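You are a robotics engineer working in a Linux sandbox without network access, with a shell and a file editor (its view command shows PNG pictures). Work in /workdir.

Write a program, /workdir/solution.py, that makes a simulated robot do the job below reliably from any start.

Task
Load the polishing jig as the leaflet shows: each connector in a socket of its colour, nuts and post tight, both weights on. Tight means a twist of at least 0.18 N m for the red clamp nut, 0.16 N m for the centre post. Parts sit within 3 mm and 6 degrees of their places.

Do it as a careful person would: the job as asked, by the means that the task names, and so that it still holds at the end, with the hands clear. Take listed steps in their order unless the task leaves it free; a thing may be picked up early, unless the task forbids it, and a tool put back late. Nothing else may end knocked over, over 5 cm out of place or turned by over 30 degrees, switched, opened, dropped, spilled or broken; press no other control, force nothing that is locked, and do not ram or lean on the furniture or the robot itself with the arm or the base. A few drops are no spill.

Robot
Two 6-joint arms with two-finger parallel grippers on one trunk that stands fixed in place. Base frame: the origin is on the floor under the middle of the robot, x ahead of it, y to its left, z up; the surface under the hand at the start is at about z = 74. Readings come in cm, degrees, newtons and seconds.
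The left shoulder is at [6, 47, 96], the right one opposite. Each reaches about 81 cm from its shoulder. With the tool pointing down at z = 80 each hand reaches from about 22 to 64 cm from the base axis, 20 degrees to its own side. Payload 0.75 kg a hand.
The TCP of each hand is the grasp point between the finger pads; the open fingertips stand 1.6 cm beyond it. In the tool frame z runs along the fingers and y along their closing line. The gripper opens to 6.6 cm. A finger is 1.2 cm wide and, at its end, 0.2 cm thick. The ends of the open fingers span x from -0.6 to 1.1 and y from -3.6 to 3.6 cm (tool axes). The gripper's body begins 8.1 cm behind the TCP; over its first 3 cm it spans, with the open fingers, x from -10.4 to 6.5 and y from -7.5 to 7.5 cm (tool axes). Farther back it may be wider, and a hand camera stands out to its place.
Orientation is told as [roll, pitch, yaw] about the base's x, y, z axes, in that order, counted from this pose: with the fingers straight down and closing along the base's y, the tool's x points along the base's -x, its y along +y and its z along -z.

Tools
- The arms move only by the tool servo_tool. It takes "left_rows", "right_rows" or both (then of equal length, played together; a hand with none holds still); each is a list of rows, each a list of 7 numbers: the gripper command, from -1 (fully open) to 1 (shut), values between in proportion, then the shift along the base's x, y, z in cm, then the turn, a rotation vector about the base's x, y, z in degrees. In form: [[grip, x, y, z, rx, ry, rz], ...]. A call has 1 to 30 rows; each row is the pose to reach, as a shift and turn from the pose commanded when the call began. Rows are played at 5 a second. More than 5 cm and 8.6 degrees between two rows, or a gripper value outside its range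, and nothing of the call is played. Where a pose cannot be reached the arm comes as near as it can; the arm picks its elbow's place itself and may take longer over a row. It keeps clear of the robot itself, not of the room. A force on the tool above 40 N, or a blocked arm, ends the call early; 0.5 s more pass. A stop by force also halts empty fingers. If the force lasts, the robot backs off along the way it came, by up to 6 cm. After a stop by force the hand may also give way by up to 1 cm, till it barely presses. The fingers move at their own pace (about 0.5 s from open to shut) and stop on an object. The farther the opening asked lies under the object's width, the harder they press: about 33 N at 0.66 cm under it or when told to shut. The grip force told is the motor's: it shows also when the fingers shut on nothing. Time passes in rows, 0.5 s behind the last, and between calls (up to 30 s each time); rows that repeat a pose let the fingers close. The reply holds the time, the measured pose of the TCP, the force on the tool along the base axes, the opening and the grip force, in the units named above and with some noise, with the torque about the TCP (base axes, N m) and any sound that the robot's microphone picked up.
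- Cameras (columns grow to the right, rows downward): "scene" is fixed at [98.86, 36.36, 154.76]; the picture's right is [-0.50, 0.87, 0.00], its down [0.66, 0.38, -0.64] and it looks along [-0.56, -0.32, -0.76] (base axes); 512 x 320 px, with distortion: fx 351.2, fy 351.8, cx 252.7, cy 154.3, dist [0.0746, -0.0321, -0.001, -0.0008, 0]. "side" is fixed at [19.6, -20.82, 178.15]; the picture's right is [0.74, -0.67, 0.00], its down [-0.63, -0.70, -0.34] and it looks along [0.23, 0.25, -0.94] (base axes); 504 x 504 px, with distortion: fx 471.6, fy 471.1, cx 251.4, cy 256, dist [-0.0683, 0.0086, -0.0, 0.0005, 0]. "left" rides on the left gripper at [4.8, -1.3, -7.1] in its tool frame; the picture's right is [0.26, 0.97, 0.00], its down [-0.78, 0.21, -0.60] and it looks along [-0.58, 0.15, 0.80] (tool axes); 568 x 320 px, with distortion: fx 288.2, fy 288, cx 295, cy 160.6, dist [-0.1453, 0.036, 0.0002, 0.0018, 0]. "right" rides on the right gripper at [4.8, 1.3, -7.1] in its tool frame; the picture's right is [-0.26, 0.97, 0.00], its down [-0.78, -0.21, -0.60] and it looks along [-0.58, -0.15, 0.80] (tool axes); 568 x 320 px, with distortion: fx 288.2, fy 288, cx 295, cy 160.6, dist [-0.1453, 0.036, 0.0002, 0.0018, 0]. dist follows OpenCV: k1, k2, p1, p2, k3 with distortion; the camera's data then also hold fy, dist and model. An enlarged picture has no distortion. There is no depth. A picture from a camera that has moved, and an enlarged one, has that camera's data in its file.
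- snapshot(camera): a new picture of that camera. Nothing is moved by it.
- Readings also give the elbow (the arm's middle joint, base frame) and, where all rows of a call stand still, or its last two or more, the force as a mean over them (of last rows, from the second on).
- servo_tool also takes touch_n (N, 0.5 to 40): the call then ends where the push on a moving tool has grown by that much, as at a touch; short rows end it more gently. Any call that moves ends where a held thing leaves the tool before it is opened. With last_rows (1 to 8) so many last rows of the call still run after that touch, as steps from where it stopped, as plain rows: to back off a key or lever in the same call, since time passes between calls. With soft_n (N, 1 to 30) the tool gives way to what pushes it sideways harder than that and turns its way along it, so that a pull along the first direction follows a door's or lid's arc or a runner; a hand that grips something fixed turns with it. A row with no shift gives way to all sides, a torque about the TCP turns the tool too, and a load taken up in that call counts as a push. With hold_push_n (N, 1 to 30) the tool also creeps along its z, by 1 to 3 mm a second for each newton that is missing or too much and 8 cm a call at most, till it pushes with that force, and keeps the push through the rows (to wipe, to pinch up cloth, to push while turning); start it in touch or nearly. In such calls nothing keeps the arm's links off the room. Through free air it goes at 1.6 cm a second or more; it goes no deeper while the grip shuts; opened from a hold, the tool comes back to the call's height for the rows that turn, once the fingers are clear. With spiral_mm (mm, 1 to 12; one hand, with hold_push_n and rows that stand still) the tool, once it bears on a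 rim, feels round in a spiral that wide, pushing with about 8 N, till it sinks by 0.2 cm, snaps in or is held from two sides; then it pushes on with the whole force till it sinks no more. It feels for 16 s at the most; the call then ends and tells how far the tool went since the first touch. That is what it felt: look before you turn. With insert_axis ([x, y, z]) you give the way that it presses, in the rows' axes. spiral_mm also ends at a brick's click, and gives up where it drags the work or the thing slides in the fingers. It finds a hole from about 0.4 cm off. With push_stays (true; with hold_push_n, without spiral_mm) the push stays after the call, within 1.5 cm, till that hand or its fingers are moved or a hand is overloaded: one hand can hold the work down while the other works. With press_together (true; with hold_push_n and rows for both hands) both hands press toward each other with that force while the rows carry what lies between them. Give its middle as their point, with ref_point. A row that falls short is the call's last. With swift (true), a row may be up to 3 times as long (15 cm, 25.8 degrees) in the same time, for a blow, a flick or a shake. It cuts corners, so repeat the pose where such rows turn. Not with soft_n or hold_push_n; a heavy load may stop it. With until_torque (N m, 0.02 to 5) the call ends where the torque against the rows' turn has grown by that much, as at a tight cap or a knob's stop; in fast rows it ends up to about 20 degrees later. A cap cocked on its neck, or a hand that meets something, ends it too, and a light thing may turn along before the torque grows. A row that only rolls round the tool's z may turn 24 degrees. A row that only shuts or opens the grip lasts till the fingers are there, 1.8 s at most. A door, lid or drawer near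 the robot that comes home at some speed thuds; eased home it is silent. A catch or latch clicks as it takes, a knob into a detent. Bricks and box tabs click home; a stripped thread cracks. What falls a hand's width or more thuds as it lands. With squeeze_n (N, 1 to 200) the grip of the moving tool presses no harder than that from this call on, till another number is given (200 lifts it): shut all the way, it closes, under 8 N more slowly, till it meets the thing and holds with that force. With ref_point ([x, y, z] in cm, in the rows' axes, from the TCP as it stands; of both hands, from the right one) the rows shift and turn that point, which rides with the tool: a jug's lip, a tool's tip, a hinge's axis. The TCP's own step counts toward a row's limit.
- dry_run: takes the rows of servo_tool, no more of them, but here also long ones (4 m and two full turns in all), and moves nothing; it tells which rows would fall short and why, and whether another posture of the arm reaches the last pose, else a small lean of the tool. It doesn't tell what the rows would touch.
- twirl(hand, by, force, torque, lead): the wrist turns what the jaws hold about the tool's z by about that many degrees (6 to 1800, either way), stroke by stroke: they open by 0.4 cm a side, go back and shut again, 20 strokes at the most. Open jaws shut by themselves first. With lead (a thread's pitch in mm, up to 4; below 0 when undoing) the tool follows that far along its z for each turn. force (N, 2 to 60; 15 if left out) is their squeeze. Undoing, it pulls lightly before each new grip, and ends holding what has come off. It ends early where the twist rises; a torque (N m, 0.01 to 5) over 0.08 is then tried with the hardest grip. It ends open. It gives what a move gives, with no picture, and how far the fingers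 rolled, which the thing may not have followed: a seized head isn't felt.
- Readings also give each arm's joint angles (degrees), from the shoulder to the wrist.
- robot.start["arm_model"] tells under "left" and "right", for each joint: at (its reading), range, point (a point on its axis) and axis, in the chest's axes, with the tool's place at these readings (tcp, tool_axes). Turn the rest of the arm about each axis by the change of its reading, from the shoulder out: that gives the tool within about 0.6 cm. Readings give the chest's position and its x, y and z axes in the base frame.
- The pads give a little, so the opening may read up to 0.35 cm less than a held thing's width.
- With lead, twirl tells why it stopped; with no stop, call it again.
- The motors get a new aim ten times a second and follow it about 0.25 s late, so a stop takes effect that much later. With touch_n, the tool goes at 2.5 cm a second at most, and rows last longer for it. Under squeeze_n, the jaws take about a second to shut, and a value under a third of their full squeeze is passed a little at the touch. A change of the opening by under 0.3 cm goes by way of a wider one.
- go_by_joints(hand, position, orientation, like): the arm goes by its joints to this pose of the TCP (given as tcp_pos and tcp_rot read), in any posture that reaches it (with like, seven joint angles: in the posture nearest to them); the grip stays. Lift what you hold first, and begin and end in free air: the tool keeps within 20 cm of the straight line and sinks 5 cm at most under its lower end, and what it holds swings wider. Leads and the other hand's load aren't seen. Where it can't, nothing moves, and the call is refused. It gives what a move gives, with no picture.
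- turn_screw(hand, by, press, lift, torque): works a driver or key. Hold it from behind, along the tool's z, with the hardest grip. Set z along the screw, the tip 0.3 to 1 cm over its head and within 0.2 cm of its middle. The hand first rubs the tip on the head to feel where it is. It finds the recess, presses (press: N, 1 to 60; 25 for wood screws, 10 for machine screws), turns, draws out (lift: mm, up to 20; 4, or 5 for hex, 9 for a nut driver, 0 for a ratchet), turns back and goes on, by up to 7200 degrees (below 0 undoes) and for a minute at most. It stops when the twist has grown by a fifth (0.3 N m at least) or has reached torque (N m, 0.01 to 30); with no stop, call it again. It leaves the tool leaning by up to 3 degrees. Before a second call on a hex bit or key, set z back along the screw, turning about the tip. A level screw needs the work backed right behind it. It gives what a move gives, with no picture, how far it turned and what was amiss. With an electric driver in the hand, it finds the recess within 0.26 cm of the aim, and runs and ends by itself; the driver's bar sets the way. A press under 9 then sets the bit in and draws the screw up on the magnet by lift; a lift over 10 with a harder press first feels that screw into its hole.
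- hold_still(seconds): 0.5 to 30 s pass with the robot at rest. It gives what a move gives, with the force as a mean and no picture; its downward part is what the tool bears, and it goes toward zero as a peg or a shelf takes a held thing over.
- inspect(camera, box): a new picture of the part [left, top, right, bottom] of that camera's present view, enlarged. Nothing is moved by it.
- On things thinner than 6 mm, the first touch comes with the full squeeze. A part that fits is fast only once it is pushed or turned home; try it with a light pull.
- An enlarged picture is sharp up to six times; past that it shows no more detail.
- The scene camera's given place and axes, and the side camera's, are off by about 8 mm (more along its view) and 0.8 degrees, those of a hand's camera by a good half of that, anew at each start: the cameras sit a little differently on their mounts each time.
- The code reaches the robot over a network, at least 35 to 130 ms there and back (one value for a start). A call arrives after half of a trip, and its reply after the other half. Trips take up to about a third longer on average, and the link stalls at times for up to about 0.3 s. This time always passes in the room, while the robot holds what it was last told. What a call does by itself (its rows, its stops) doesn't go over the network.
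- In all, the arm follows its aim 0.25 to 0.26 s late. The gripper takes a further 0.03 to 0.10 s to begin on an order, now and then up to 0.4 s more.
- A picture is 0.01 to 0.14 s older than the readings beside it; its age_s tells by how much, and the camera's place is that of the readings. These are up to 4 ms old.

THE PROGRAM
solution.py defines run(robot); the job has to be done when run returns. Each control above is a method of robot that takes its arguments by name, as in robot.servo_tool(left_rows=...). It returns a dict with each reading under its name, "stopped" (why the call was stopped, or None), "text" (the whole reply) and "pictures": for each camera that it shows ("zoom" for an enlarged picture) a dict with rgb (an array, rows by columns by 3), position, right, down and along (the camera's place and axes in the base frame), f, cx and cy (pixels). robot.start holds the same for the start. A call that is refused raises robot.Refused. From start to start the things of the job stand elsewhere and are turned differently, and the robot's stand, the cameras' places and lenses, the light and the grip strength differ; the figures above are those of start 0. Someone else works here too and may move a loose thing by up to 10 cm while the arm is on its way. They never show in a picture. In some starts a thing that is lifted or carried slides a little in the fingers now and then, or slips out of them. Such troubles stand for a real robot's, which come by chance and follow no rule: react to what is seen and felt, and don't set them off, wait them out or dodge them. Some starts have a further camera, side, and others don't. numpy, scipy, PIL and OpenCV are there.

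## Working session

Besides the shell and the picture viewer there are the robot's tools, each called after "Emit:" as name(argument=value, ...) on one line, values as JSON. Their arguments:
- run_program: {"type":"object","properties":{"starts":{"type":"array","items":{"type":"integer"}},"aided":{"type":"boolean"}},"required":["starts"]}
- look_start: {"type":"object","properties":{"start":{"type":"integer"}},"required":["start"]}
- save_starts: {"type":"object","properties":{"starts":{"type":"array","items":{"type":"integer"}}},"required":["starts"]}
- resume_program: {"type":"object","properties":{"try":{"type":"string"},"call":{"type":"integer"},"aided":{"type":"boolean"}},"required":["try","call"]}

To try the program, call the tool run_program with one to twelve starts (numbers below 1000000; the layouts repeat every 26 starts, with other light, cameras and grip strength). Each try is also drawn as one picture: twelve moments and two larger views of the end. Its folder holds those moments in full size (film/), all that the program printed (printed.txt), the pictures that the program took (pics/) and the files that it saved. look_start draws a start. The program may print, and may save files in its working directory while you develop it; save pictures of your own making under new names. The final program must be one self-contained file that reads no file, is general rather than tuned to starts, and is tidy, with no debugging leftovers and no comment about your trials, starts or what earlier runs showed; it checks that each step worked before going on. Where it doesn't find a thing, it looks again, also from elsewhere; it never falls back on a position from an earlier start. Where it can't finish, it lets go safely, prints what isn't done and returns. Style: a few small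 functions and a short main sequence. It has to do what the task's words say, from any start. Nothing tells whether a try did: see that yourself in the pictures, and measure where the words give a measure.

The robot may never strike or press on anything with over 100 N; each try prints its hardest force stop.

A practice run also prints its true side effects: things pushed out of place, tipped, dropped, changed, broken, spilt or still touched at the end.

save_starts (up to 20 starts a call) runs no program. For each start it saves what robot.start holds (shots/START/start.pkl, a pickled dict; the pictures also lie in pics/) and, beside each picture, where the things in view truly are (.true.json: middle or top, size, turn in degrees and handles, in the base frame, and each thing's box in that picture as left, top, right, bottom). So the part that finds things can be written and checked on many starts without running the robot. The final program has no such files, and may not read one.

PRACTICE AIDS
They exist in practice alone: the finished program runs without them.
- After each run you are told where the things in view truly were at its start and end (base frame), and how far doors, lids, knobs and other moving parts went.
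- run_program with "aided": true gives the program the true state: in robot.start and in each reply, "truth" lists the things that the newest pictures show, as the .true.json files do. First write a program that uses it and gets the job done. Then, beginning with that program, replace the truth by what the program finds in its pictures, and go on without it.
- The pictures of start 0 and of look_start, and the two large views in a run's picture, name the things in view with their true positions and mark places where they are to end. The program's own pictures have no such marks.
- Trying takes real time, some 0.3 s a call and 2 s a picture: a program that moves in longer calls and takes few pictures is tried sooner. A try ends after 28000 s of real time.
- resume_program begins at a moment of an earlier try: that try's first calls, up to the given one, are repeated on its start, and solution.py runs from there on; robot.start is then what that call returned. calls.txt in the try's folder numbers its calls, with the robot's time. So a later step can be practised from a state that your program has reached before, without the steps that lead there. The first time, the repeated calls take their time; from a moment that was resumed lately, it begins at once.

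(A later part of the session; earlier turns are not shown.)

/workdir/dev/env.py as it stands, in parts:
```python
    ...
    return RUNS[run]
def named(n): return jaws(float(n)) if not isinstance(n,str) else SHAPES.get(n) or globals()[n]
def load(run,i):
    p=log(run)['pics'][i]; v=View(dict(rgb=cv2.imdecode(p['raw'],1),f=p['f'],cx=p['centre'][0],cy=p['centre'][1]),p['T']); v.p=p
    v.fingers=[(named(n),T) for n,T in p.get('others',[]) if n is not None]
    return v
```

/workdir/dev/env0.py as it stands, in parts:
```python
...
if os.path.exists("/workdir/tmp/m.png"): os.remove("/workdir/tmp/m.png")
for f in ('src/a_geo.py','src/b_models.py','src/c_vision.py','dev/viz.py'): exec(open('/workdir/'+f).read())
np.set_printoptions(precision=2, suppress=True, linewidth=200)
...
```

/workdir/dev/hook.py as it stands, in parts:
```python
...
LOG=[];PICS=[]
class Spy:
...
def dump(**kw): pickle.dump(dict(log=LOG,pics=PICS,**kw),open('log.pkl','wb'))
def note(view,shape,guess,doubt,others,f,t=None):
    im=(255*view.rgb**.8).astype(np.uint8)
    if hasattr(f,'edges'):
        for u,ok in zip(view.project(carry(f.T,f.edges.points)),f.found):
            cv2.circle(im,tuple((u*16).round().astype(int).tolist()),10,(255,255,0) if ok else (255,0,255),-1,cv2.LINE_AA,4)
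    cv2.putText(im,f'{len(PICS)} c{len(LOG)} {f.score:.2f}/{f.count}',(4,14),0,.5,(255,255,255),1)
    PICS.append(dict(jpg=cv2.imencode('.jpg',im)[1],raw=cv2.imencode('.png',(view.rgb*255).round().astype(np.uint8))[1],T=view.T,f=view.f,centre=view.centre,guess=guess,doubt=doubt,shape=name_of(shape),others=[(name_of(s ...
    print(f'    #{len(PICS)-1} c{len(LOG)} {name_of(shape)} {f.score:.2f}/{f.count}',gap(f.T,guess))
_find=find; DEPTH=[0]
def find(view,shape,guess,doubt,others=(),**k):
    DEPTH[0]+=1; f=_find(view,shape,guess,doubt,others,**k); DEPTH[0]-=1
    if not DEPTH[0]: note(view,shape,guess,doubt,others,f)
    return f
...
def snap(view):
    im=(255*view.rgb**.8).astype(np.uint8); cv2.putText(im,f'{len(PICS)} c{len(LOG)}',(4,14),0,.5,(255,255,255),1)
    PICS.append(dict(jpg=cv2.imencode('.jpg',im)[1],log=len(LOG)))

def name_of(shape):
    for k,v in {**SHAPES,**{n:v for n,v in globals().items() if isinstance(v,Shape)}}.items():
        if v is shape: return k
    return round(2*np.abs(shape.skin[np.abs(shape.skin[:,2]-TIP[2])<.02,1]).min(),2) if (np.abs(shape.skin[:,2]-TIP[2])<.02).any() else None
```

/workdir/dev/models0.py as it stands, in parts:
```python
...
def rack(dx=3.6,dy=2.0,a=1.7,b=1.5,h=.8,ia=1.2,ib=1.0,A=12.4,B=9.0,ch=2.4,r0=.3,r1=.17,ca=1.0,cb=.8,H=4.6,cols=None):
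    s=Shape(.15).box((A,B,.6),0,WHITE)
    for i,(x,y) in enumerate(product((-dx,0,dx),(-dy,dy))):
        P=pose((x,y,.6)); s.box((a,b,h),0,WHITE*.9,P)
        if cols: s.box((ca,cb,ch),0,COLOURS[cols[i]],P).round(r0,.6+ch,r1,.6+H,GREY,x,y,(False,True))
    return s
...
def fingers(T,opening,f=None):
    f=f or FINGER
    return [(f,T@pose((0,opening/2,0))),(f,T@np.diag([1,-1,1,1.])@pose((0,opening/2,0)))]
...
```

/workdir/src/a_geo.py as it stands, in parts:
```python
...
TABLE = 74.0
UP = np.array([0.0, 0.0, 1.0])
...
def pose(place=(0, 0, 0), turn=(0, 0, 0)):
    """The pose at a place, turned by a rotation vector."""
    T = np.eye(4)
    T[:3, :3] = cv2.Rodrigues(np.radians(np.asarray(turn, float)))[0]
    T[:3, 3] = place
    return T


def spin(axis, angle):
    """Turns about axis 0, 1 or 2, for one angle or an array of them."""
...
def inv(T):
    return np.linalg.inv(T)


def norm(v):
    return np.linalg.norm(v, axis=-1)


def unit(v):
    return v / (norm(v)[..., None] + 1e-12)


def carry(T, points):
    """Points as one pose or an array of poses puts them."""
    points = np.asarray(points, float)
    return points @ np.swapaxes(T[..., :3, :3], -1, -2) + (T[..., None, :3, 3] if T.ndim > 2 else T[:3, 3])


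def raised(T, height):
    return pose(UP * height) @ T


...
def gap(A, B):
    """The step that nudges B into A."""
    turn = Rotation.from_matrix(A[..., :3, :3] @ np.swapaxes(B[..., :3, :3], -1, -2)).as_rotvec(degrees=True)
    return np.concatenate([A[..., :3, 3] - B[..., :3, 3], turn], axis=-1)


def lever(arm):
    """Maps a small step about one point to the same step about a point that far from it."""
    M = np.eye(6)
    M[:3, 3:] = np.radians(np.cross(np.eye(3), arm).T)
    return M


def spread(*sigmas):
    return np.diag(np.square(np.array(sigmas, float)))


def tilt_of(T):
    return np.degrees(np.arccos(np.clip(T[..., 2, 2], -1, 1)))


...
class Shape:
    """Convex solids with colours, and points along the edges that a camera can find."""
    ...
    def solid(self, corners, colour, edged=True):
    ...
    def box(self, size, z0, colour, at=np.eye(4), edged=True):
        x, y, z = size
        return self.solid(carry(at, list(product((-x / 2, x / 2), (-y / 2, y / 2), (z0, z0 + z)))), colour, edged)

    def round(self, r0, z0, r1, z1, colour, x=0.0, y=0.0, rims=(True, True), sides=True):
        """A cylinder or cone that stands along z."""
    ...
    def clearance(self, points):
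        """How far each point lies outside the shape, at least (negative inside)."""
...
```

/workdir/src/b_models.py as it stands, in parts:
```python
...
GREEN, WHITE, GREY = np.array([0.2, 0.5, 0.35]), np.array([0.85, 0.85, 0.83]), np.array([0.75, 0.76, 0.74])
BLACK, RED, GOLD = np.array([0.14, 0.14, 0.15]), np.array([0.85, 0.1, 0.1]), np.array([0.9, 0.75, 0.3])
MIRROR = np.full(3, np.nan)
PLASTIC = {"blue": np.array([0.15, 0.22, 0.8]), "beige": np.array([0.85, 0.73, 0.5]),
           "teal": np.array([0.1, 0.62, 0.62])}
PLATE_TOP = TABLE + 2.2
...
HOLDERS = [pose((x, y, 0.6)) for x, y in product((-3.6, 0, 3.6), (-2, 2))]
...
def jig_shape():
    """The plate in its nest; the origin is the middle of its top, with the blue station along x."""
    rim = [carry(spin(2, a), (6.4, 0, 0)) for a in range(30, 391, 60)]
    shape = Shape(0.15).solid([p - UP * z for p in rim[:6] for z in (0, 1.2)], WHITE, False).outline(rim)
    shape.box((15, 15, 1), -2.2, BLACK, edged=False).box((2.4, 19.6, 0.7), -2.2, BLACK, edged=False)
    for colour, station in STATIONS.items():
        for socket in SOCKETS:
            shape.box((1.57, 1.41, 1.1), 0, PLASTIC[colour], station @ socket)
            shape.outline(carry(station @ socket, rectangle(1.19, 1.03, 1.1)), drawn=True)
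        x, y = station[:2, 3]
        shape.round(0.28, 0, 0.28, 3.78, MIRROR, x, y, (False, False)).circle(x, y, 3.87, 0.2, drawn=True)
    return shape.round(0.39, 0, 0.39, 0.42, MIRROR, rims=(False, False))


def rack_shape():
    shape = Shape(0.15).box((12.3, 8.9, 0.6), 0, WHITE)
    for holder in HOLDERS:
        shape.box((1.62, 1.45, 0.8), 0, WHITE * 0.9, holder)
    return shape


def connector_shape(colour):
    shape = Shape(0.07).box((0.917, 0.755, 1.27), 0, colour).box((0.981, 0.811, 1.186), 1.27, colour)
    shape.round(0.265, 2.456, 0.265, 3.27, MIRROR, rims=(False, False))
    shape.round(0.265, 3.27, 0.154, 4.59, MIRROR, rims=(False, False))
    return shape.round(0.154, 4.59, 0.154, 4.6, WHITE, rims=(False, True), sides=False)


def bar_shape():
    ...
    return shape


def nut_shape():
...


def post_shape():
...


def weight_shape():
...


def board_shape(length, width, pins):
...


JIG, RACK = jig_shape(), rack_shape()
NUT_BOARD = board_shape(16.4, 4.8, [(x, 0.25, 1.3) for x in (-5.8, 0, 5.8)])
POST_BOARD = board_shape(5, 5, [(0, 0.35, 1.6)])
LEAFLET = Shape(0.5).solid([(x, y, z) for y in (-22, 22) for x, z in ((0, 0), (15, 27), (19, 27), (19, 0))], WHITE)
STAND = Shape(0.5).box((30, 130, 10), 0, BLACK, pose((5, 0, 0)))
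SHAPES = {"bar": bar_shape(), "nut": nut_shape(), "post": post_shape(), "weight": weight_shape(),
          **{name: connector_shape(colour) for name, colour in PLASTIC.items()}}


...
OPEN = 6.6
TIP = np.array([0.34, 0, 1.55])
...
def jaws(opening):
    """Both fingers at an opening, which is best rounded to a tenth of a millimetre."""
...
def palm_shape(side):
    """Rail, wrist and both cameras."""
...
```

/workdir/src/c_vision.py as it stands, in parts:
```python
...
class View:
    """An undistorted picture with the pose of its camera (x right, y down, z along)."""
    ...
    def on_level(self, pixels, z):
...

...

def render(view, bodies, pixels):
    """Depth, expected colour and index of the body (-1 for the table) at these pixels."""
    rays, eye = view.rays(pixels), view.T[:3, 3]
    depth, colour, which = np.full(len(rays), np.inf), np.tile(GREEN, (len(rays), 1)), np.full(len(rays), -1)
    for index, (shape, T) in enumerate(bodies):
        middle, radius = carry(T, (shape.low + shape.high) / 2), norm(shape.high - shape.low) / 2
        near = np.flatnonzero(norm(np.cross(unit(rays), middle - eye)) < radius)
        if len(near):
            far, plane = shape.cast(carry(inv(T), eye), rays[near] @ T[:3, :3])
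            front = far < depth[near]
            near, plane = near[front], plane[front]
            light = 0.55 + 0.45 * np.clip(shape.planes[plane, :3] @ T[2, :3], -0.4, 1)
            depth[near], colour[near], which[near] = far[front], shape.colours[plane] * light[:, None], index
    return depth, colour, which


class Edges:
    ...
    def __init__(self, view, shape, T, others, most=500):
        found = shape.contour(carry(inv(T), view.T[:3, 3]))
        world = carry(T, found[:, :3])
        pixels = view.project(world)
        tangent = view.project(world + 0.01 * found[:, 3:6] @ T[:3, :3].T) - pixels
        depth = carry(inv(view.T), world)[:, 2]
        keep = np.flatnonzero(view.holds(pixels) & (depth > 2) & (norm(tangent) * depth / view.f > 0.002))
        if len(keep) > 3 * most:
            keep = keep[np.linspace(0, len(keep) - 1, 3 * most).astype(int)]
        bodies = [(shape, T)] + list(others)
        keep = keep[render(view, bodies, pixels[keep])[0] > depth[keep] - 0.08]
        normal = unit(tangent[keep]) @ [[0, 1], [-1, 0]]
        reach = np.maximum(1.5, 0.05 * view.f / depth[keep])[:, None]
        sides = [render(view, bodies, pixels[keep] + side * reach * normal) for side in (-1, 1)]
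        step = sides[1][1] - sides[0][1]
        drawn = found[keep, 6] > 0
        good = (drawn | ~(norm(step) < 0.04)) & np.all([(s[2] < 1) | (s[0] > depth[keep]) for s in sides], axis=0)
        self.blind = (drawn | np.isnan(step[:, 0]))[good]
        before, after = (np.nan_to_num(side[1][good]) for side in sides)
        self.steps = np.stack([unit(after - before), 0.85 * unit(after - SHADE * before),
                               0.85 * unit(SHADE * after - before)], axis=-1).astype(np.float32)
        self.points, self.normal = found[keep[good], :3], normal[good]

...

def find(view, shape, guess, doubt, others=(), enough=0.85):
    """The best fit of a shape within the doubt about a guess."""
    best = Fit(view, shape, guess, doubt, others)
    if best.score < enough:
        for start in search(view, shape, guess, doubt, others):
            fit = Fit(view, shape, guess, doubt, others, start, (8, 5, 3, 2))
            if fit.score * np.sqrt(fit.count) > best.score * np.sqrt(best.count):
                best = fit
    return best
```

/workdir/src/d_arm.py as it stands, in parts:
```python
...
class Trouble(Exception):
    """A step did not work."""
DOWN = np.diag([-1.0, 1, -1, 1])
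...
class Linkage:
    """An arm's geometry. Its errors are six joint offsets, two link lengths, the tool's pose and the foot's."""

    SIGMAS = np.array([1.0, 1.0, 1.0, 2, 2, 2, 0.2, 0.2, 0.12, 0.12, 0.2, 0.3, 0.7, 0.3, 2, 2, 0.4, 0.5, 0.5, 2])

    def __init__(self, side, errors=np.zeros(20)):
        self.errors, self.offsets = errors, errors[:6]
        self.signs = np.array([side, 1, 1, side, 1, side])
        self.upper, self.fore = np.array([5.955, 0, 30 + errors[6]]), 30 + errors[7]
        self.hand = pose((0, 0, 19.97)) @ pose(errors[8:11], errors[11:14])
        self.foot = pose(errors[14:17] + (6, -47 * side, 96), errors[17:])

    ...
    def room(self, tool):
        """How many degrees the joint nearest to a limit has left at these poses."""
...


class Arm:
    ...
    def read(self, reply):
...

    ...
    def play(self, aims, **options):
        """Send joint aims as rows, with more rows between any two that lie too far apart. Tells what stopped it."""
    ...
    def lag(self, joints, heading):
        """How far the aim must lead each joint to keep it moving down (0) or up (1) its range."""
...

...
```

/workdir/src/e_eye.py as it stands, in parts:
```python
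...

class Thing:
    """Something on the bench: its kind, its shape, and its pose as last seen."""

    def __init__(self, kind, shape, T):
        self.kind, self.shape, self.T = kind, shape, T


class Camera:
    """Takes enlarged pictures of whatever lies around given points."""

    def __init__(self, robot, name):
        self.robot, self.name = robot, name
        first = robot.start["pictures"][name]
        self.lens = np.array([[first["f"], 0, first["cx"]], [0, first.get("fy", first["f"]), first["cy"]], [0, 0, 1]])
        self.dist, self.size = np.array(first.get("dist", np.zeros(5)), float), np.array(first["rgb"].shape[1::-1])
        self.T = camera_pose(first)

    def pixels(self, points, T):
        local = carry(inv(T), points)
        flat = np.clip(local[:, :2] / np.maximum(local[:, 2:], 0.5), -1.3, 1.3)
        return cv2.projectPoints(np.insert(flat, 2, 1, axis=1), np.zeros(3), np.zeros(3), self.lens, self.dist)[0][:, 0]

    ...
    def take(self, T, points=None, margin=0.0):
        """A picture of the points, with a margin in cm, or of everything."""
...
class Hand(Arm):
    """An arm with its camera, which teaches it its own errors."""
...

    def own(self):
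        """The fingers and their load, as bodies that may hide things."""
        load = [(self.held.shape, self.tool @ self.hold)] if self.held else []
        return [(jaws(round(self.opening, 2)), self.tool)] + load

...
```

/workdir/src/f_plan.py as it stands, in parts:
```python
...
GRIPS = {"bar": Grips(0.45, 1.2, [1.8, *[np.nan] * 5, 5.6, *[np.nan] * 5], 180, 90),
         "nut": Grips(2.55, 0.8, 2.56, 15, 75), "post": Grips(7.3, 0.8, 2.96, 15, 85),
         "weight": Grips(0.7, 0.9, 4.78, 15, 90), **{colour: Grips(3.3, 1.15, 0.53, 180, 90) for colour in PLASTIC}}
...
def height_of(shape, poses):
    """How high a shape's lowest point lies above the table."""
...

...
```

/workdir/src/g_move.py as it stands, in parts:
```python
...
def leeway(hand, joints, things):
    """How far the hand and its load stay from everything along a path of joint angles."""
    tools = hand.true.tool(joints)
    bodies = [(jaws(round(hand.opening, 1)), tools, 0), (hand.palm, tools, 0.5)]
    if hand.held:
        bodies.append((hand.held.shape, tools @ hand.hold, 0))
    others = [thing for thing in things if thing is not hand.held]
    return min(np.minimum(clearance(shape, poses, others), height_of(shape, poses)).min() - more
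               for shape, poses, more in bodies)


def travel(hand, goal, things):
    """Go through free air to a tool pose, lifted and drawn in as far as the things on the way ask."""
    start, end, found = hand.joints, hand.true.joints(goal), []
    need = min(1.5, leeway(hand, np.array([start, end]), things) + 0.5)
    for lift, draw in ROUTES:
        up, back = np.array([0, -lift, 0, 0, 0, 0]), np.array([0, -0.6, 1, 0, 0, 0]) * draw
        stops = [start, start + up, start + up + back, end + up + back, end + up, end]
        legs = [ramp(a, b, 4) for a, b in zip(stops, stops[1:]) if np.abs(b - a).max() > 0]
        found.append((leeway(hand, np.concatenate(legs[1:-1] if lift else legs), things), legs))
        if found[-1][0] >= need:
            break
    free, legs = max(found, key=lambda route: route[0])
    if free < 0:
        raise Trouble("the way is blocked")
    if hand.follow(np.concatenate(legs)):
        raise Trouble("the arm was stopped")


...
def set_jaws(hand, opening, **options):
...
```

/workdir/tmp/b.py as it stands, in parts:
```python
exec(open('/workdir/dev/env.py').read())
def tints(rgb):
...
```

View /workdir/tmp/m.png

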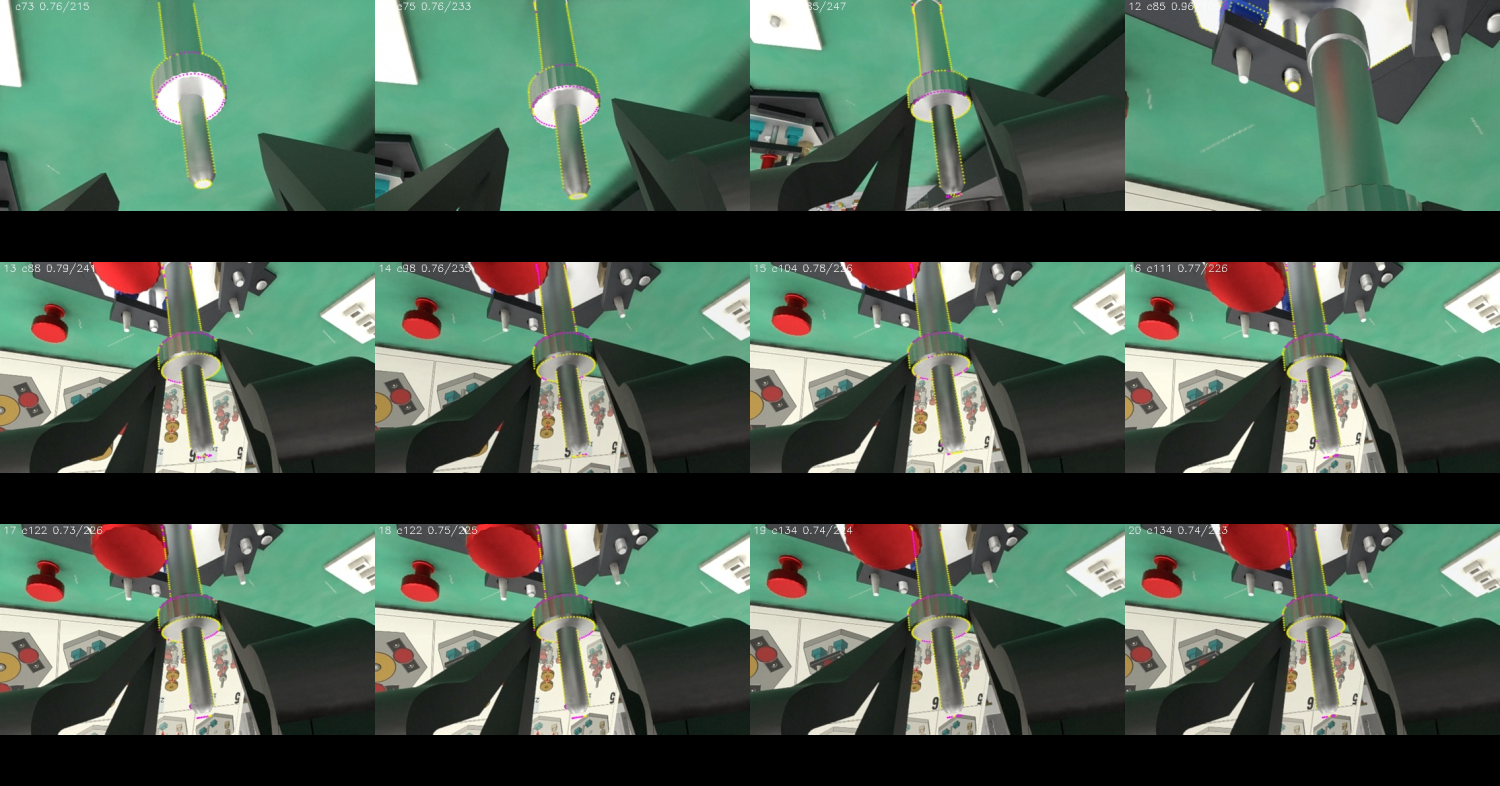

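```bash
cd /workdir && cp -r src tmp/src_v1 && python3 - <<'E'
def sub(path,*pairs):
    s=open(path).read()
    for a,b in pairs:
        assert a in s,(path,a)
        s=s.replace(a,b)
    open(path,'w').write(s)
open('src/a_geo.py','a').write('''

class Thing:
    """A shape at a pose T. One that has a base moves with it."""

    def __init__(self, shape, T, kind=None, base=None):
        self.shape, self.kind, self.base = shape, kind, base
        self.T = T

    @property
    def T(self):
        return self.base.T @ self.local if self.base else self.local

    @T.setter
    def T(self, T):
        self.local = inv(self.base.T) @ T if self.base else T

    def rest_on(self, base):
        T, self.base = self.T, base
        self.T = T
''')
sub('src/a_geo.py',('''def tilt_of(T):''','''def heading_of(v):
    return np.degrees(np.arctan2(v[1], v[0]))


def tilt_of(T):'''))
sub('src/b_models.py',
('return shape.round(0.39, 0, 0.39, 0.42, MIRROR, rims=(False, False))','return shape.round(0.39, 0, 0.39, 0.5, MIRROR, rims=(False, False))'),
('''JIG, RACK = jig_shape(), rack_shape()
NUT_BOARD = board_shape(16.4, 4.8, [(x, 0.25, 1.3) for x in (-5.8, 0, 5.8)])
POST_BOARD = board_shape(5, 5, [(0, 0.35, 1.6)])
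LEAFLET = Shape(0.5).solid([(x, y, z) for y in (-22, 22) for x, z in ((0, 0), (15, 27), (19, 27), (19, 0))], WHITE)
STAND = Shape(0.5).box((30, 130, 10), 0, BLACK, pose((5, 0, 0)))
SHAPES = {"bar": bar_shape(), "nut": nut_shape(), "post": post_shape(), "weight": weight_shape(),
          **{name: connector_shape(colour) for name, colour in PLASTIC.items()}}
''','''def leaflet_shape():
    """The sheet and its prop; the origin is the middle of its lower edge."""
    face = [(15, -21, 26.6), (0, -21, 0), (0, 21, 0), (15, 21, 26.6)]
    return Shape(0.4).solid(face + [(19, y, z) for _, y, z in face], WHITE, False).outline(face)


STAND = Thing(Shape(0.5).box((30, 130, 10), 0, BLACK), pose((5, 0, TABLE)), "stand")
SHAPES = {"jig": jig_shape(), "leaflet": leaflet_shape(), "rack": rack_shape(),
          "nut rest": board_shape(16.4, 4.8, [(x, 0.25, 1.3) for x in (-5.8, 0, 5.8)]),
          "post rest": board_shape(5, 5, [(0, 0.35, 1.6)]),
          "bar": bar_shape(), "nut": nut_shape(), "post": post_shape(), "weight": weight_shape(),
          **{name: connector_shape(colour) for name, colour in PLASTIC.items()}}
'''))
sub('src/c_vision.py',
('''def render(view, bodies, pixels):
    """Depth, expected colour and index of the body (-1 for the table) at these pixels."""''','''def render(view, things, pixels):
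    """Depth, expected colour and index of the thing (-1 for the table) at these pixels."""'''),
('''    for index, (shape, T) in enumerate(bodies):
''','''    for index, thing in enumerate(things):
        shape, T = thing.shape, thing.T
'''),
('bodies = [(shape, T)] + list(others)','bodies = [Thing(shape, T), *others]'),
('''def find(view, shape, guess, doubt, others=(), enough=0.85):
    """The best fit of a shape within the doubt about a guess."""''','''def find(view, shape, guess, doubt, others=(), enough=0.85, loose=None):
    """The best fit of a shape within the doubt about a guess; with more doubt (loose) if that fits far better."""'''),
('''                best = fit
    return best
''','''                best = fit
    if loose is not None and best.score < 0.78:
        wide = find(view, shape, guess, doubt + loose, others)
        if wide.score > best.score + 0.1:
            return wide
    return best
'''))
sub('src/d_arm.py',('0.3, 0.7, 0.3, 2, 2, 0.4, 0.5, 0.5, 2])','0.3, 0.7, 0.3, 4, 4, 0.4, 0.5, 0.5, 4])'))
open('src/d_arm.py','a').write('''
    def drift(self):
        """How the tool moves for each degree of the shoulder."""
        return gap(self.true.tool(self.joints + 0.1 * np.eye(6)[1]), self.tool)[:3] / 0.1

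    def tap(self, depth):
        """Sink by the shoulder alone, which leaves the other joints stuck, so deep or till something is met."""
        top, least, self.heading[1] = self.tool[2, 3], 0.55, 1
        step = np.eye(6)[1] * 0.15 / -self.drift()[2]
        start = np.where(step > 0, self.joints + self.lag(self.joints, self.heading), self.aim)
        for k in range(1, 14):
            if self.play([start + k * step]):
                raise Trouble("the arm was stopped")
            sunk = top - self.tool[2, 3]
            behind = 0.15 * k - sunk
            least = min(least, behind) if sunk > 0.06 else least
            if sunk > depth or behind > least + 0.22:
                return
''')
s=open('src/e_eye.py').read()
a=s.index('class Thing:'); b=s.index('class Camera:')
s=s[:a]+s[b:]
a=s.index('    def own(self):')
s=s[:a]+'''    def body(self):
        """The fingers, their load and the palm, as things that may hide or hit others."""
        load = [Thing(self.held.shape, self.tool @ self.hold)] if self.held else []
        return [Thing(jaws(round(self.opening, 2)), self.tool), *load, Thing(self.palm, self.tool)]

    def find_mount(self):
        """Where the camera truly sits, from how it sees the open fingers. Tells whether they were found."""
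        shape, tool = jaws(round(self.opening, 2)), self.tool
        view = self.view(carry(tool, shape.edges[:, :3]), 1.5)
        swing = lever(tool[:3, 3] - view.T[:3, 3])
        fit = find(view, shape, self.tool, swing @ spread(0.5, 0.5, 0.6, 0.5, 0.5, 0.5) @ swing.T, enough=1)
        if fit.score > 0.92:
            self.mount = inv(fit.T) @ view.T
        return fit.score > 0.92

    def unsure(self, T):
        """The doubt that the linkage's errors leave about a thing that is seen at T."""
        moved = np.array([Linkage(self.side, self.true.errors + e).tool(self.joints) for e in 0.01 * np.eye(20)])
        slopes = lever(T[:3, 3] - self.tool[:3, 3]) @ gap(moved, self.tool).T / 0.01
        return 2 * slopes @ self.doubt @ slopes.T + spread(0.06, 0.06, 0.06, 0.15, 0.15, 0.15)

    def sight(self, thing, doubt, things, loose=None):
        """Fit a thing, whose pose has that doubt, to a new picture."""
        view = self.view(carry(thing.T, thing.shape.edges[:, :3]), 0.7 + 2.5 * np.sqrt(doubt.diagonal()[:3].max()))
        others = [other for other in things if other not in (thing, self.held)]
        return find(view, thing.shape, thing.T, doubt, self.body()[:-1] + others, loose=loose)

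    def spot(self, thing, doubt, things, loose=None):
        """Correct a thing's pose from a new picture. Tells whether it was there."""
        fit = self.sight(thing, doubt, things, loose)
        if fit.score > 0.55:
            thing.T = fit.T
        return fit.score > 0.55

    def learn(self, fit, jig):
        """Refit the linkage to this look at the jig and all earlier ones."""
        trust = inv(fit.doubt + spread(0.02, 0.02, 0.02, 0.05, 0.05, 0.05))
        self.lessons.append((self.camera.T, inv(self.tool) @ fit.T, trust))
        cameras, seen, trust = map(np.array, zip(*self.lessons))
        joints, errors = self.told.joints(cameras @ inv(self.told_mount)), self.true.errors
        prior = inv(spread(*Linkage.SIGMAS))
        for turn in range(5):
            misses = np.array([gap(Linkage(self.side, errors + e).tool(joints) @ seen, jig.T)
                               for e in 0.01 * np.eye(21, 20)])
            slopes, miss = (misses[:20] - misses[20]) / 0.01, misses[20]
            weights = trust / (1 + (turn > 1) * np.einsum("ni,nij,nj->n", miss, trust, miss) / 25)[:, None, None]
            pull = np.einsum("kni,nij->knj", slopes, weights).reshape(20, -1)
            self.doubt = inv(pull @ slopes.reshape(20, -1).T + prior)
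            errors = errors - self.doubt @ (pull @ miss.ravel() + prior @ errors)
        self.true = Linkage(self.side, errors)

    def feel(self):
        """Correct how the load sits in the fingers from a picture of it. Tells whether it was seen."""
        part = self.held
        view = self.view(carry(self.tool @ self.hold, part.shape.edges[:, :3]), 0.8)
        part.T = self.tool @ self.hold
        axes = lever(part.T[:3, 3] - carry(self.tool, TIP)) @ np.kron(np.eye(2), self.tool[:3, :3])
        doubt, loose = (axes @ spread(*sigmas) @ axes.T for sigmas in ((0.06, 0.03, 0.06, 1.5, 1.5, 1.5),
                                                                       (0.3, 0.1, 0.3, 3, 8, 4)))
        fit = find(view, part.shape, part.T, doubt, self.body()[:1], 0.6, loose)
        if fit.score > 0.5:
            part.T, self.hold = fit.T, inv(self.tool) @ fit.T
        return fit.score > 0.5
'''
open('src/e_eye.py','w').write(s)
sub('src/g_move.py',
('''    bodies = [(jaws(round(hand.opening, 1)), tools, 0), (hand.palm, tools, 0.5)]
    if hand.held:
        bodies.append((hand.held.shape, tools @ hand.hold, 0))
    others = [thing for thing in things if thing is not hand.held]
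    return min(np.minimum(clearance(shape, poses, others), height_of(shape, poses)).min() - more
               for shape, poses, more in bodies)
''','''    others = [thing for thing in things if thing is not hand.held]
    bodies = [(piece.shape, tools @ inv(hand.tool) @ piece.T) for piece in hand.body()]
    return min(np.minimum(clearance(shape, poses, others), height_of(shape, poses)).min() - 0.5 * (shape is hand.palm)
               for shape, poses in bodies)
'''),
('''    need = min(1.5,''','''    if np.abs(end - start).max() < 1:
        return
    need = min(1.5,'''))
open('src/g_move.py','a').write('''

def parking(hand):
    return pose((34, -46 * hand.side, 102)) @ DOWN


def outlook(hand, target, things, turn, slant, far, roll=0, floor=TABLE):
    """A free pose in reach from which the camera sees a target, so many degrees round from the shoulder's side."""
    outward = unit((target - hand.true.foot[:3, 3]) * (1, 1, 0))
    T = spin(2, heading_of(outward) + turn) @ spin(1, -slant) @ DOWN @ spin(2, roll)
    T[:3, 3] = target - carry(T @ hand.mount, (0, -0.2 * far, far))
    T[2, 3] = max(T[2, 3], floor)
    for _ in range(25):
        if hand.true.room(T) < 3:
            T = pose(-outward) @ T
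        elif leeway(hand, hand.true.joints(T[None]), things) < 2:
            T = raised(T, 1)
        else:
            return T
    return None
''')
E
cat > src/h_survey.py <<'E'


# ---------------------------------------------------------------- finding things on the table

LOOKOUTS = [(25, 20, 30), (40, 10, -30), (30, 45, 75), (45, 25, -15), (25, 55, 75), (40, 30, -30), (25, 5, -15)]
AROUND = range(0, 360, 60)

# What gives a thing away: its kind, a patch's tint, length and width, the height on the thing's axis where
# the patch's middle lies, and the tilts and headings (from the patch's long side) at which it may rest.
SIGNS = [("jig", "white", (9.5, 16), (8, 15), 0, [(0, 0)]),
         ("rack", "white", (11, 15), (7.5, 11), 0.6, [(0, 0)]),
         ("nut rest", "white", (15, 18.5), (4, 7), 0.6, [(0, 0)]),
         ("post rest", "white", (4.3, 6.3), (4, 6), 0.6, [(0, 0)]),
         ("weight", "gold", (3.9, 6), (3.3, 5.5), 1.2, [(0, 0)]),
         ("nut", "red", (1.9, 5.5), (1.3, 3.6), 2, [(0, 0), (180, 0), *product([75], AROUND)]),
         ("bar", "black", (4.5, 7.5), (0.8, 3.4), 0.4, [(0, 0)]),
         ("post", "white", (2, 4.2), (1.7, 3.6), 7.7, [(0, 0)]),
         ("post", "odd", (7, 14), (0.8, 4), 5.8, [(85, 0), (85, 180)]),
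         *[(colour, "gold" if colour == "beige" else colour, (0.7, 3.8), (0.5, 1.8), 1.3, [(0, 0), (0, 45), (0, 90), (0, 135), (90, 0), (90, 180)])
           for colour in PLASTIC]]


def tints(rgb):
    """Masks of a picture's colours, with the green mat as the measure of brightness."""
    hue, saturation, value = cv2.split(cv2.cvtColor(cv2.GaussianBlur(rgb, (0, 0), 0.7), cv2.COLOR_RGB2HSV))
    green = (np.abs(hue - 150) < 17) & (saturation > 0.35) & (value > 0.15)
    value = value / (np.median(value[green]) if green.mean() > 0.02 else 0.55)
    vivid = (saturation > 0.42) & (value > 0.3)
    return {"red": vivid & (np.abs(hue - 180) > 160), "blue": vivid & (np.abs(hue - 232) < 22),
            "teal": vivid & (np.abs(hue - 186) < 17), "black": (value < 0.55) & (saturation * value < 0.17),
            "gold": (np.abs(hue - 45) < 20) & (saturation > 0.25) & (value > 0.55),
            "white": (saturation < 0.27) & (value > 0.85), "odd": ~green | (np.abs(value - 1) > 0.25)}


def disc(radius):
    return cv2.getStructuringElement(cv2.MORPH_ELLIPSE, (2 * radius + 1,) * 2)


def grown(mask, radius):
    return cv2.dilate(mask.astype(np.uint8), disc(radius)) > 0


class Overview:
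    """A wide picture in which the known things are set apart from the new."""

    def __init__(self, hand):
        self.hand, self.view = hand, hand.view()
        self.tints = tints(self.view.rgb)
        self.grid = np.dstack(np.meshgrid(*map(np.arange, self.view.size)))
        self.hidden = grown(self.expect(hand.body()[:1])[1], 6)
        self.hidden[[0, -1]] = self.hidden[:, [0, -1]] = True

    def expect(self, things):
        """The picture that these things would give, and where they would be in it."""
        coarse = self.grid[::2, ::2]
        _, colour, which = render(self.view, things, coarse.reshape(-1, 2) + 0.5)
        layers = np.c_[colour, which >= 0].astype(np.float32).reshape(*coarse.shape[:2], 4)
        layers = cv2.resize(layers, self.view.size.tolist(), interpolation=cv2.INTER_NEAREST)
        return layers[..., :3], layers[..., 3] > 0

    def explain(self, things):
        """Keep, of each tint, what the known things do not account for."""
        colour, _ = self.expect(things)
        anything = np.isnan(colour[..., 0]) | self.expect([t for t in things if t.kind in ("leaflet", "stand")])[1]
        known = tints(np.nan_to_num(colour))
        self.new = {tint: mask & ~grown(known[tint] | anything, 4) for tint, mask in self.tints.items()}

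    def patches(self, tint, level, smooth):
        """Whole patches of a tint as they would lie at a level: outline, pose of the middle, length and width."""
        filled = np.zeros(self.hidden.shape, np.uint8)
        outlines = lambda mask: cv2.findContours(mask, cv2.RETR_EXTERNAL, cv2.CHAIN_APPROX_NONE)[0]
        cv2.drawContours(filled, outlines((self.new[tint] & ~self.hidden).astype(np.uint8)), -1, 1, -1)
        rim = grown(self.hidden, 1)
        for outline in outlines(cv2.morphologyEx(filled, cv2.MORPH_OPEN, disc(smooth))):
            pixels = outline[:, 0]
            (x, y), (a, b), angle = cv2.minAreaRect(self.view.on_level(pixels, level)[:, :2].astype(np.float32))
            if 21 < x < 82 and abs(y) < 58 and rim[pixels[:, 1], pixels[:, 0]].mean() < 0.12:
                yield outline, pose((x, y, level)) @ spin(2, angle + 90 * (b > a)), max(a, b), min(a, b)

    def leaflets(self):
        """Poses of the leaflet, from the lower edge of a large white patch and either end of it."""
        table = self.view.on_level(self.grid, TABLE)
        sheet = self.new["white"] & ~self.hidden & (table[..., 0] < 85) & (np.abs(table[..., 1]) < 45)
        for outline in cv2.findContours(sheet.astype(np.uint8), cv2.RETR_EXTERNAL, cv2.CHAIN_APPROX_NONE)[0]:
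            points = table[outline[:, 0, 1], outline[:, 0, 0], :2].astype(np.float32)
            if cv2.contourArea(points) > 170:
                corners = cv2.approxPolyDP(cv2.convexHull(points), 0.7, True)[:, 0]
                sides = [(a, b) for a, b in zip(corners, np.roll(corners, -1, axis=0)) if a[1] - b[1] > 10]
                if sides:
                    a, b = min(sides, key=lambda side: abs(side[0][0] - side[1][0]) / (side[0][1] - side[1][1]))
                    turn = spin(2, heading_of(a - b) - 90)
                    yield [pose((*end, TABLE)) @ turn @ pose((0, y, 0)) for end, y in ((a, -21), (b, 21))]

    def guesses(self, kind):
        """For each patch that might be a thing of that kind, the poses it could have."""
        if kind == "leaflet":
            yield from self.leaflets()
        for _, tint, lengths, widths, height, rests in (sign for sign in SIGNS if sign[0] == kind):
            marks = [spin(2, heading) @ spin(1, tilt) @ pose(-UP * height) for tilt, heading in rests]
            levels = [-height_of(SHAPES[kind], mark) for mark in marks]
            for outline, T, length, width in self.patches(tint, levels[0], 4 if tint == "white" else 1):
                if lengths[0] < length < lengths[1] and widths[0] < width < widths[1]:
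                    if kind == "jig":
                        T = self.toward_blue(outline, T)
                    if T is not None:
                        yield [self.slid(T, level - levels[0]) @ mark for mark, level in zip(marks, levels)]

    def toward_blue(self, outline, T):
        """The pose of the jig's plate with this outline, turned to its blue sockets."""
        inside = cv2.fillConvexPoly(np.zeros(self.hidden.shape, np.uint8), cv2.convexHull(outline), 1)
        blue = self.view.on_level(self.grid[self.tints["blue"] & grown(inside, 4)], PLATE_TOP + 0.8)
        if len(blue) < 20 or self.tints["black"][grown(inside, 6) & (inside == 0)].mean() < 0.4:
            return None
        (x, y), _ = cv2.minEnclosingCircle(self.view.on_level(outline[:, 0], PLATE_TOP)[:, :2].astype(np.float32))
        return pose((x, y, PLATE_TOP)) @ spin(2, heading_of((blue.min(axis=0) + blue.max(axis=0)) / 2 - (x, y, 0)))

    def slid(self, T, height):
        """T moved along the line of sight till it is so much higher."""
        ray = self.view.T[:3, 3] - T[:3, 3]
        return pose(ray * height / ray[2]) @ T

    def rested(self, shape, T, things):
        """T moved along the line of sight till the shape rests on the table or on what lies there."""
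        T = self.slid(T, -height_of(shape, T))
        poses = np.array([self.slid(T, height) for height in np.arange(0, 3.5, 0.1)])
        points = carry(poses, shape.skin)
        free = np.all([thing.shape.clearance(carry(inv(thing.T), points)).min(axis=1) > -0.09
                       for thing in things if thing.kind in ("jig", "rack", "nut rest", "post rest")] + [poses[:, 3, 3]], axis=0)
        return poses[free.argmax()]

    def identify(self, kind, guesses, things):
        """The fit of a thing of that kind to a close picture, if one of the guesses leads to a good one."""
        hand, shape, loose = self.hand, SHAPES[kind], kind in GRIPS
        guesses = [self.rested(shape, T, things) if loose else T for T in guesses]
        view = hand.view(np.concatenate([carry(T, shape.edges[:, :3]) for T in guesses]), 1.2)
        unsure = hand.unsure(guesses[0]).diagonal()
        ray = gap(self.slid(guesses[0], 1), guesses[0])
        doubt = spread(0.35, 0.35, 0.02, 0, 0, 5) + np.outer(ray, ray) * (unsure[2] + 0.04) + np.diag(unsure * (0, 0, 0, 1, 1, 0))
        others = hand.body()[:1] + things
        fits = [find(view, shape, T, doubt, others, loose=spread(0.2, 0.2, 0, 12, 12, 15) if loose else None) for T in guesses]
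        fit = max(fits, key=lambda fit: fit.score * fit.count ** 0.25)
        if fit.score < 0.68 or fit.count < 60:
            return None
        if loose:
            fit.T = self.rested(shape, fit.T, things)
        return fit


def connectors_in(rack, hand, things):
    """The connectors that stand in a rack, each known by the colour that shows where its body should be."""
    view = hand.view(carry(rack.T, rack.shape.skin), 3)
    masks, found = tints(view.rgb), []
    dummies = [Thing(SHAPES["blue"], rack.T @ holder) for holder in HOLDERS]
    pixels = np.dstack(np.meshgrid(*(np.arange(0, n, 2) for n in view.size))).reshape(-1, 2)
    _, colour, which = render(view, [*dummies, rack, *hand.body()[:1]], pixels)
    for k, dummy in enumerate(dummies):
        x, y = pixels[(which == k) & ~np.isnan(colour[:, 0])].T
        shares = {name: masks["gold" if name == "beige" else name][y, x].sum() for name in PLASTIC}
        name = max(shares, key=shares.get)
        if shares[name] > 0.2 * len(x):
            found.append(Thing(SHAPES[name], dummy.T, name, rack))
    return found


def lookouts(hand, things):
    """Take a hand from one high place to the next, and give the overview from each."""
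    set_jaws(hand, OPEN)
    for x, y, heading in LOOKOUTS:
        travel(hand, pose((x, -y * hand.side, 106)) @ spin(2, heading * hand.side) @ DOWN, things)
        overview = Overview(hand)
        overview.explain(things)
        yield overview


def survey(hands, things, wanted):
    """Look over the table till it holds the wanted number of things of each kind. Tells the kinds still missing."""
    missing = lambda: [kind for kind in wanted if sum(thing.kind == kind for thing in things) < wanted[kind]]
    for hand in hands:
        for overview in lookouts(hand, things) if missing() else ():
            for kind in wanted:
                for guesses in list(overview.guesses(kind)) if kind in missing() else ():
                    fit = overview.identify(kind, guesses, things) if kind in missing() else None
                    if fit and all(norm(gap(fit.T, other.T)[:3]) > 1.5 for other in things if other.kind == kind):
                        things.append(Thing(SHAPES[kind], fit.T, kind))
                        if kind == "rack":
                            things += connectors_in(things[-1], hand, things)
                        overview.explain(things)
            if not missing():
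                break
        travel(hand, parking(hand), things)
    return missing()


# ---------------------------------------------------------------- teaching the arms their errors

HIGH_LOOKS = [(0, 15, 30, 0), (-45, 15, 30, 0), (0, 15, 28, -35), (0, 15, 28, 35), (45, 20, 30, 0)]
LOW_LOOKS = [(0, 25, 19, 0), (-50, 25, 19, 0), (-25, 15, 18, -30), (25, 15, 18, 30), (55, 25, 19, 0), (20, 45, 19, 0)]


def study(hand, jig, things, looks, floor):
    """Look at the jig from several sides, learning from each look."""
    for turn, slant, far, roll in looks:
        goal = outlook(hand, jig.T[:3, 3], things, turn * hand.side, slant, far, roll, floor)
        if goal is not None:
            travel(hand, goal, things)
            fit = hand.sight(jig, hand.unsure(jig.T), things, spread(0.5, 0.5, 0.5, 1, 1, 1))
            if fit.score > 0.75 and fit.count > 200:
                hand.learn(fit, jig)
    travel(hand, parking(hand), things)


def first_sight(hand):
    """Find the camera's mount, and then the jig as the untaught arm sees it."""
    mounted = False
    for overview in lookouts(hand, [STAND]):
        if not mounted and hand.find_mount():
            mounted, overview = True, Overview(hand)
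            overview.explain([STAND])
        for guesses in overview.guesses("jig") if mounted else ():
            fit = overview.identify("jig", guesses, [])
            if fit and fit.score > 0.8:
                return fit
    raise Trouble("the jig was not found")


def find_jig(hands):
    """Find the jig and teach both arms on it, so that they agree on where things are."""
    jig = None
    for hand in hands:
        fit = first_sight(hand)
        jig = jig or Thing(SHAPES["jig"], pose((*fit.T[:2, 3], PLATE_TOP)) @ spin(2, heading_of(fit.T[:, 0])), "jig")
        hand.learn(fit, jig)
        study(hand, jig, [STAND, jig], HIGH_LOOKS, TABLE + 17)
        if len(hand.lessons) < 4:
            raise Trouble("the jig was not seen well")
        if hand is hands[0]:
            x, y, _, _, _, turn = hand.true.errors[14:]
            jig.T = hand.told.foot @ spin(2, -turn) @ pose((-x, -y, 0)) @ inv(hand.told.foot) @ jig.T
            hand.learn(None, jig)
    return jig
E
python3 - <<'E'
s=open('/workdir/src/e_eye.py').read()
s=s.replace('''        """Refit the linkage to this look at the jig and all earlier ones."""
        trust = inv(fit.doubt + spread(0.02, 0.02, 0.02, 0.05, 0.05, 0.05))
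        self.lessons.append((self.camera.T, inv(self.tool) @ fit.T, trust))
''','''        """Keep this look at the jig as a lesson."""
        trust = inv(fit.doubt + spread(0.02, 0.02, 0.02, 0.05, 0.05, 0.05))
        self.lessons.append((self.camera.T, inv(self.tool) @ fit.T, trust))
        self.refit(jig)

    def refit(self, jig):
        """Fit the linkage's errors to all lessons."""
''')
open('/workdir/src/e_eye.py','w').write(s)
s=open('/workdir/src/h_survey.py').read().replace("hand.learn(None, jig)","hand.refit(jig)"); open('/workdir/src/h_survey.py','w').write(s)
s=open('/workdir/dev/hook.py').read()
s=s.replace("others=[(name_of(s),T) for s,T in others]","others=[(name_of(t.shape),t.T) for t in others]")
s=s.replace("def find(view,shape,guess,doubt,others=(),**k):","def find(view,shape,guess,doubt,others=(),*a,**k):").replace("_find(view,shape,guess,doubt,others,**k)","_find(view,shape,guess,doubt,others,*a,**k)")
s=s.replace("{**SHAPES,**{n:v for n,v in globals().items() if isinstance(v,Shape)}}","{**SHAPES,'stand':STAND.shape}")
s+='''
_ov=Overview.__init__
def _ovi(s,hand):
    _ov(s,hand); v=s.view; snap(v); PICS[-1].update(raw=cv2.imencode('.png',(v.rgb*255).round().astype(np.uint8))[1],T=v.T,f=v.f,centre=v.centre,shape='overview',tool=hand.tool,opening=hand.opening,side=hand.side); print(f'  #{len(PICS)-1} overview',hand.name,hand.tool[:3,3])
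Overview.__init__=_ovi
'''
open('/workdir/dev/hook.py','w').write(s)
s=open('/workdir/dev/env.py').read()
s=s.replace("return jaws(float(n)) if not isinstance(n,str) else SHAPES.get(n) or globals()[n]","return jaws(float(n)) if not isinstance(n,str) else SHAPES.get(n) or STAND.shape").replace("v.fingers=[(named(n),T) for","v.others=[Thing(named(n),T,n) for")
open('/workdir/dev/env.py','w').write(s)
E
cat > dev/x2.py <<'E'
START={}
KIND={'clamp bar':'bar','red clamp nut':'nut','centre post':'post','ring weight':'weight','blue stub connector':'blue','teal stub connector':'teal','beige stub connector':'beige','connector rack':'rack'}
def run(robot):
    t=time.process_time()
    try: run1(Spy(robot))
    finally: dump(); print('cpu',round(time.process_time()-t))
def outside(robot,cam,P,half):
    c=Camera(type('R',(),dict(start=START or robot.start)),cam); c.robot=robot; r=c.take(c.T,np.array([P],float),half); snap(View(r))
def save(name,hands,things):
    pickle.dump(dict(n=len(LOG),hands=[{k:v for k,v in h.__dict__.items() if k in('aim','joints','opening','grip','heading','lags','doubt','mount','told_mount','hold','mounts','lessons')}|dict(errors=h.true.errors,held=things.index(h.held) if h.held else None,camera={k:v for k,v in h.camera.__dict__.items() if k!='robot'}) for h in hands],things=[(t.kind,t.T,things.index(t.base) if t.base else None) for t in things]),open(f'state_{name}.pkl','wb')); print('CHECKPOINT',name,len(LOG))
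def restore(robot,path):
    START.update(pickle.load(open('/workdir/shots/%d/start.pkl'%(int(path.split('start')[1].split('/')[0])%26),'rb')))
    d=pickle.load(open(path,'rb')); hands=[]
    things=[STAND if k=='stand' else Thing(SHAPES[k],T,k) for k,T,b in d['things']]
    for t,(k,T,b) in zip(things,d['things']):
        if b is not None: t.rest_on(things[b])
    for name,v in zip(('left','right'),d['hands']):
        h=Hand.__new__(Hand); h.robot,h.name,h.side=robot,name,1 if name=='right' else -1
        h.told,h.true,h.palm=Linkage(h.side),Linkage(h.side,v.pop('errors')),palm_shape(h.side)
        h.camera=Camera.__new__(Camera); h.camera.__dict__.update(v.pop('camera')); h.camera.robot=robot
        h.__dict__.update(v); h.held=None if h.held is None else things[h.held]; hands.append(h)
    return hands,things
E
cat > dev/e16.py <<'E'
def run1(robot):
    hands=[Hand(robot,h) for h in ('left','right')]
    for a in hands: a.swing(a.told.joints(parking(a)))
    jig=find_jig(hands); things=[STAND,jig]; print('JIG',gap(jig.T,np.eye(4))); save('jig',hands,things)
    print('missing',survey(hands,things,{'leaflet':1}))
    print('missing',survey(hands,things,{'rack':1,'nut rest':1,'post rest':1,'weight':2,'nut':3,'bar':3,'post':1,'blue':2,'teal':2,'beige':2}))
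    for a in hands: study(a,jig,things,LOW_LOOKS,TABLE)
    save('survey',hands,things)
    print(' '*1500)
E
./mk.sh dev/x2.py dev/e16.py
```

```text
(no output)
```

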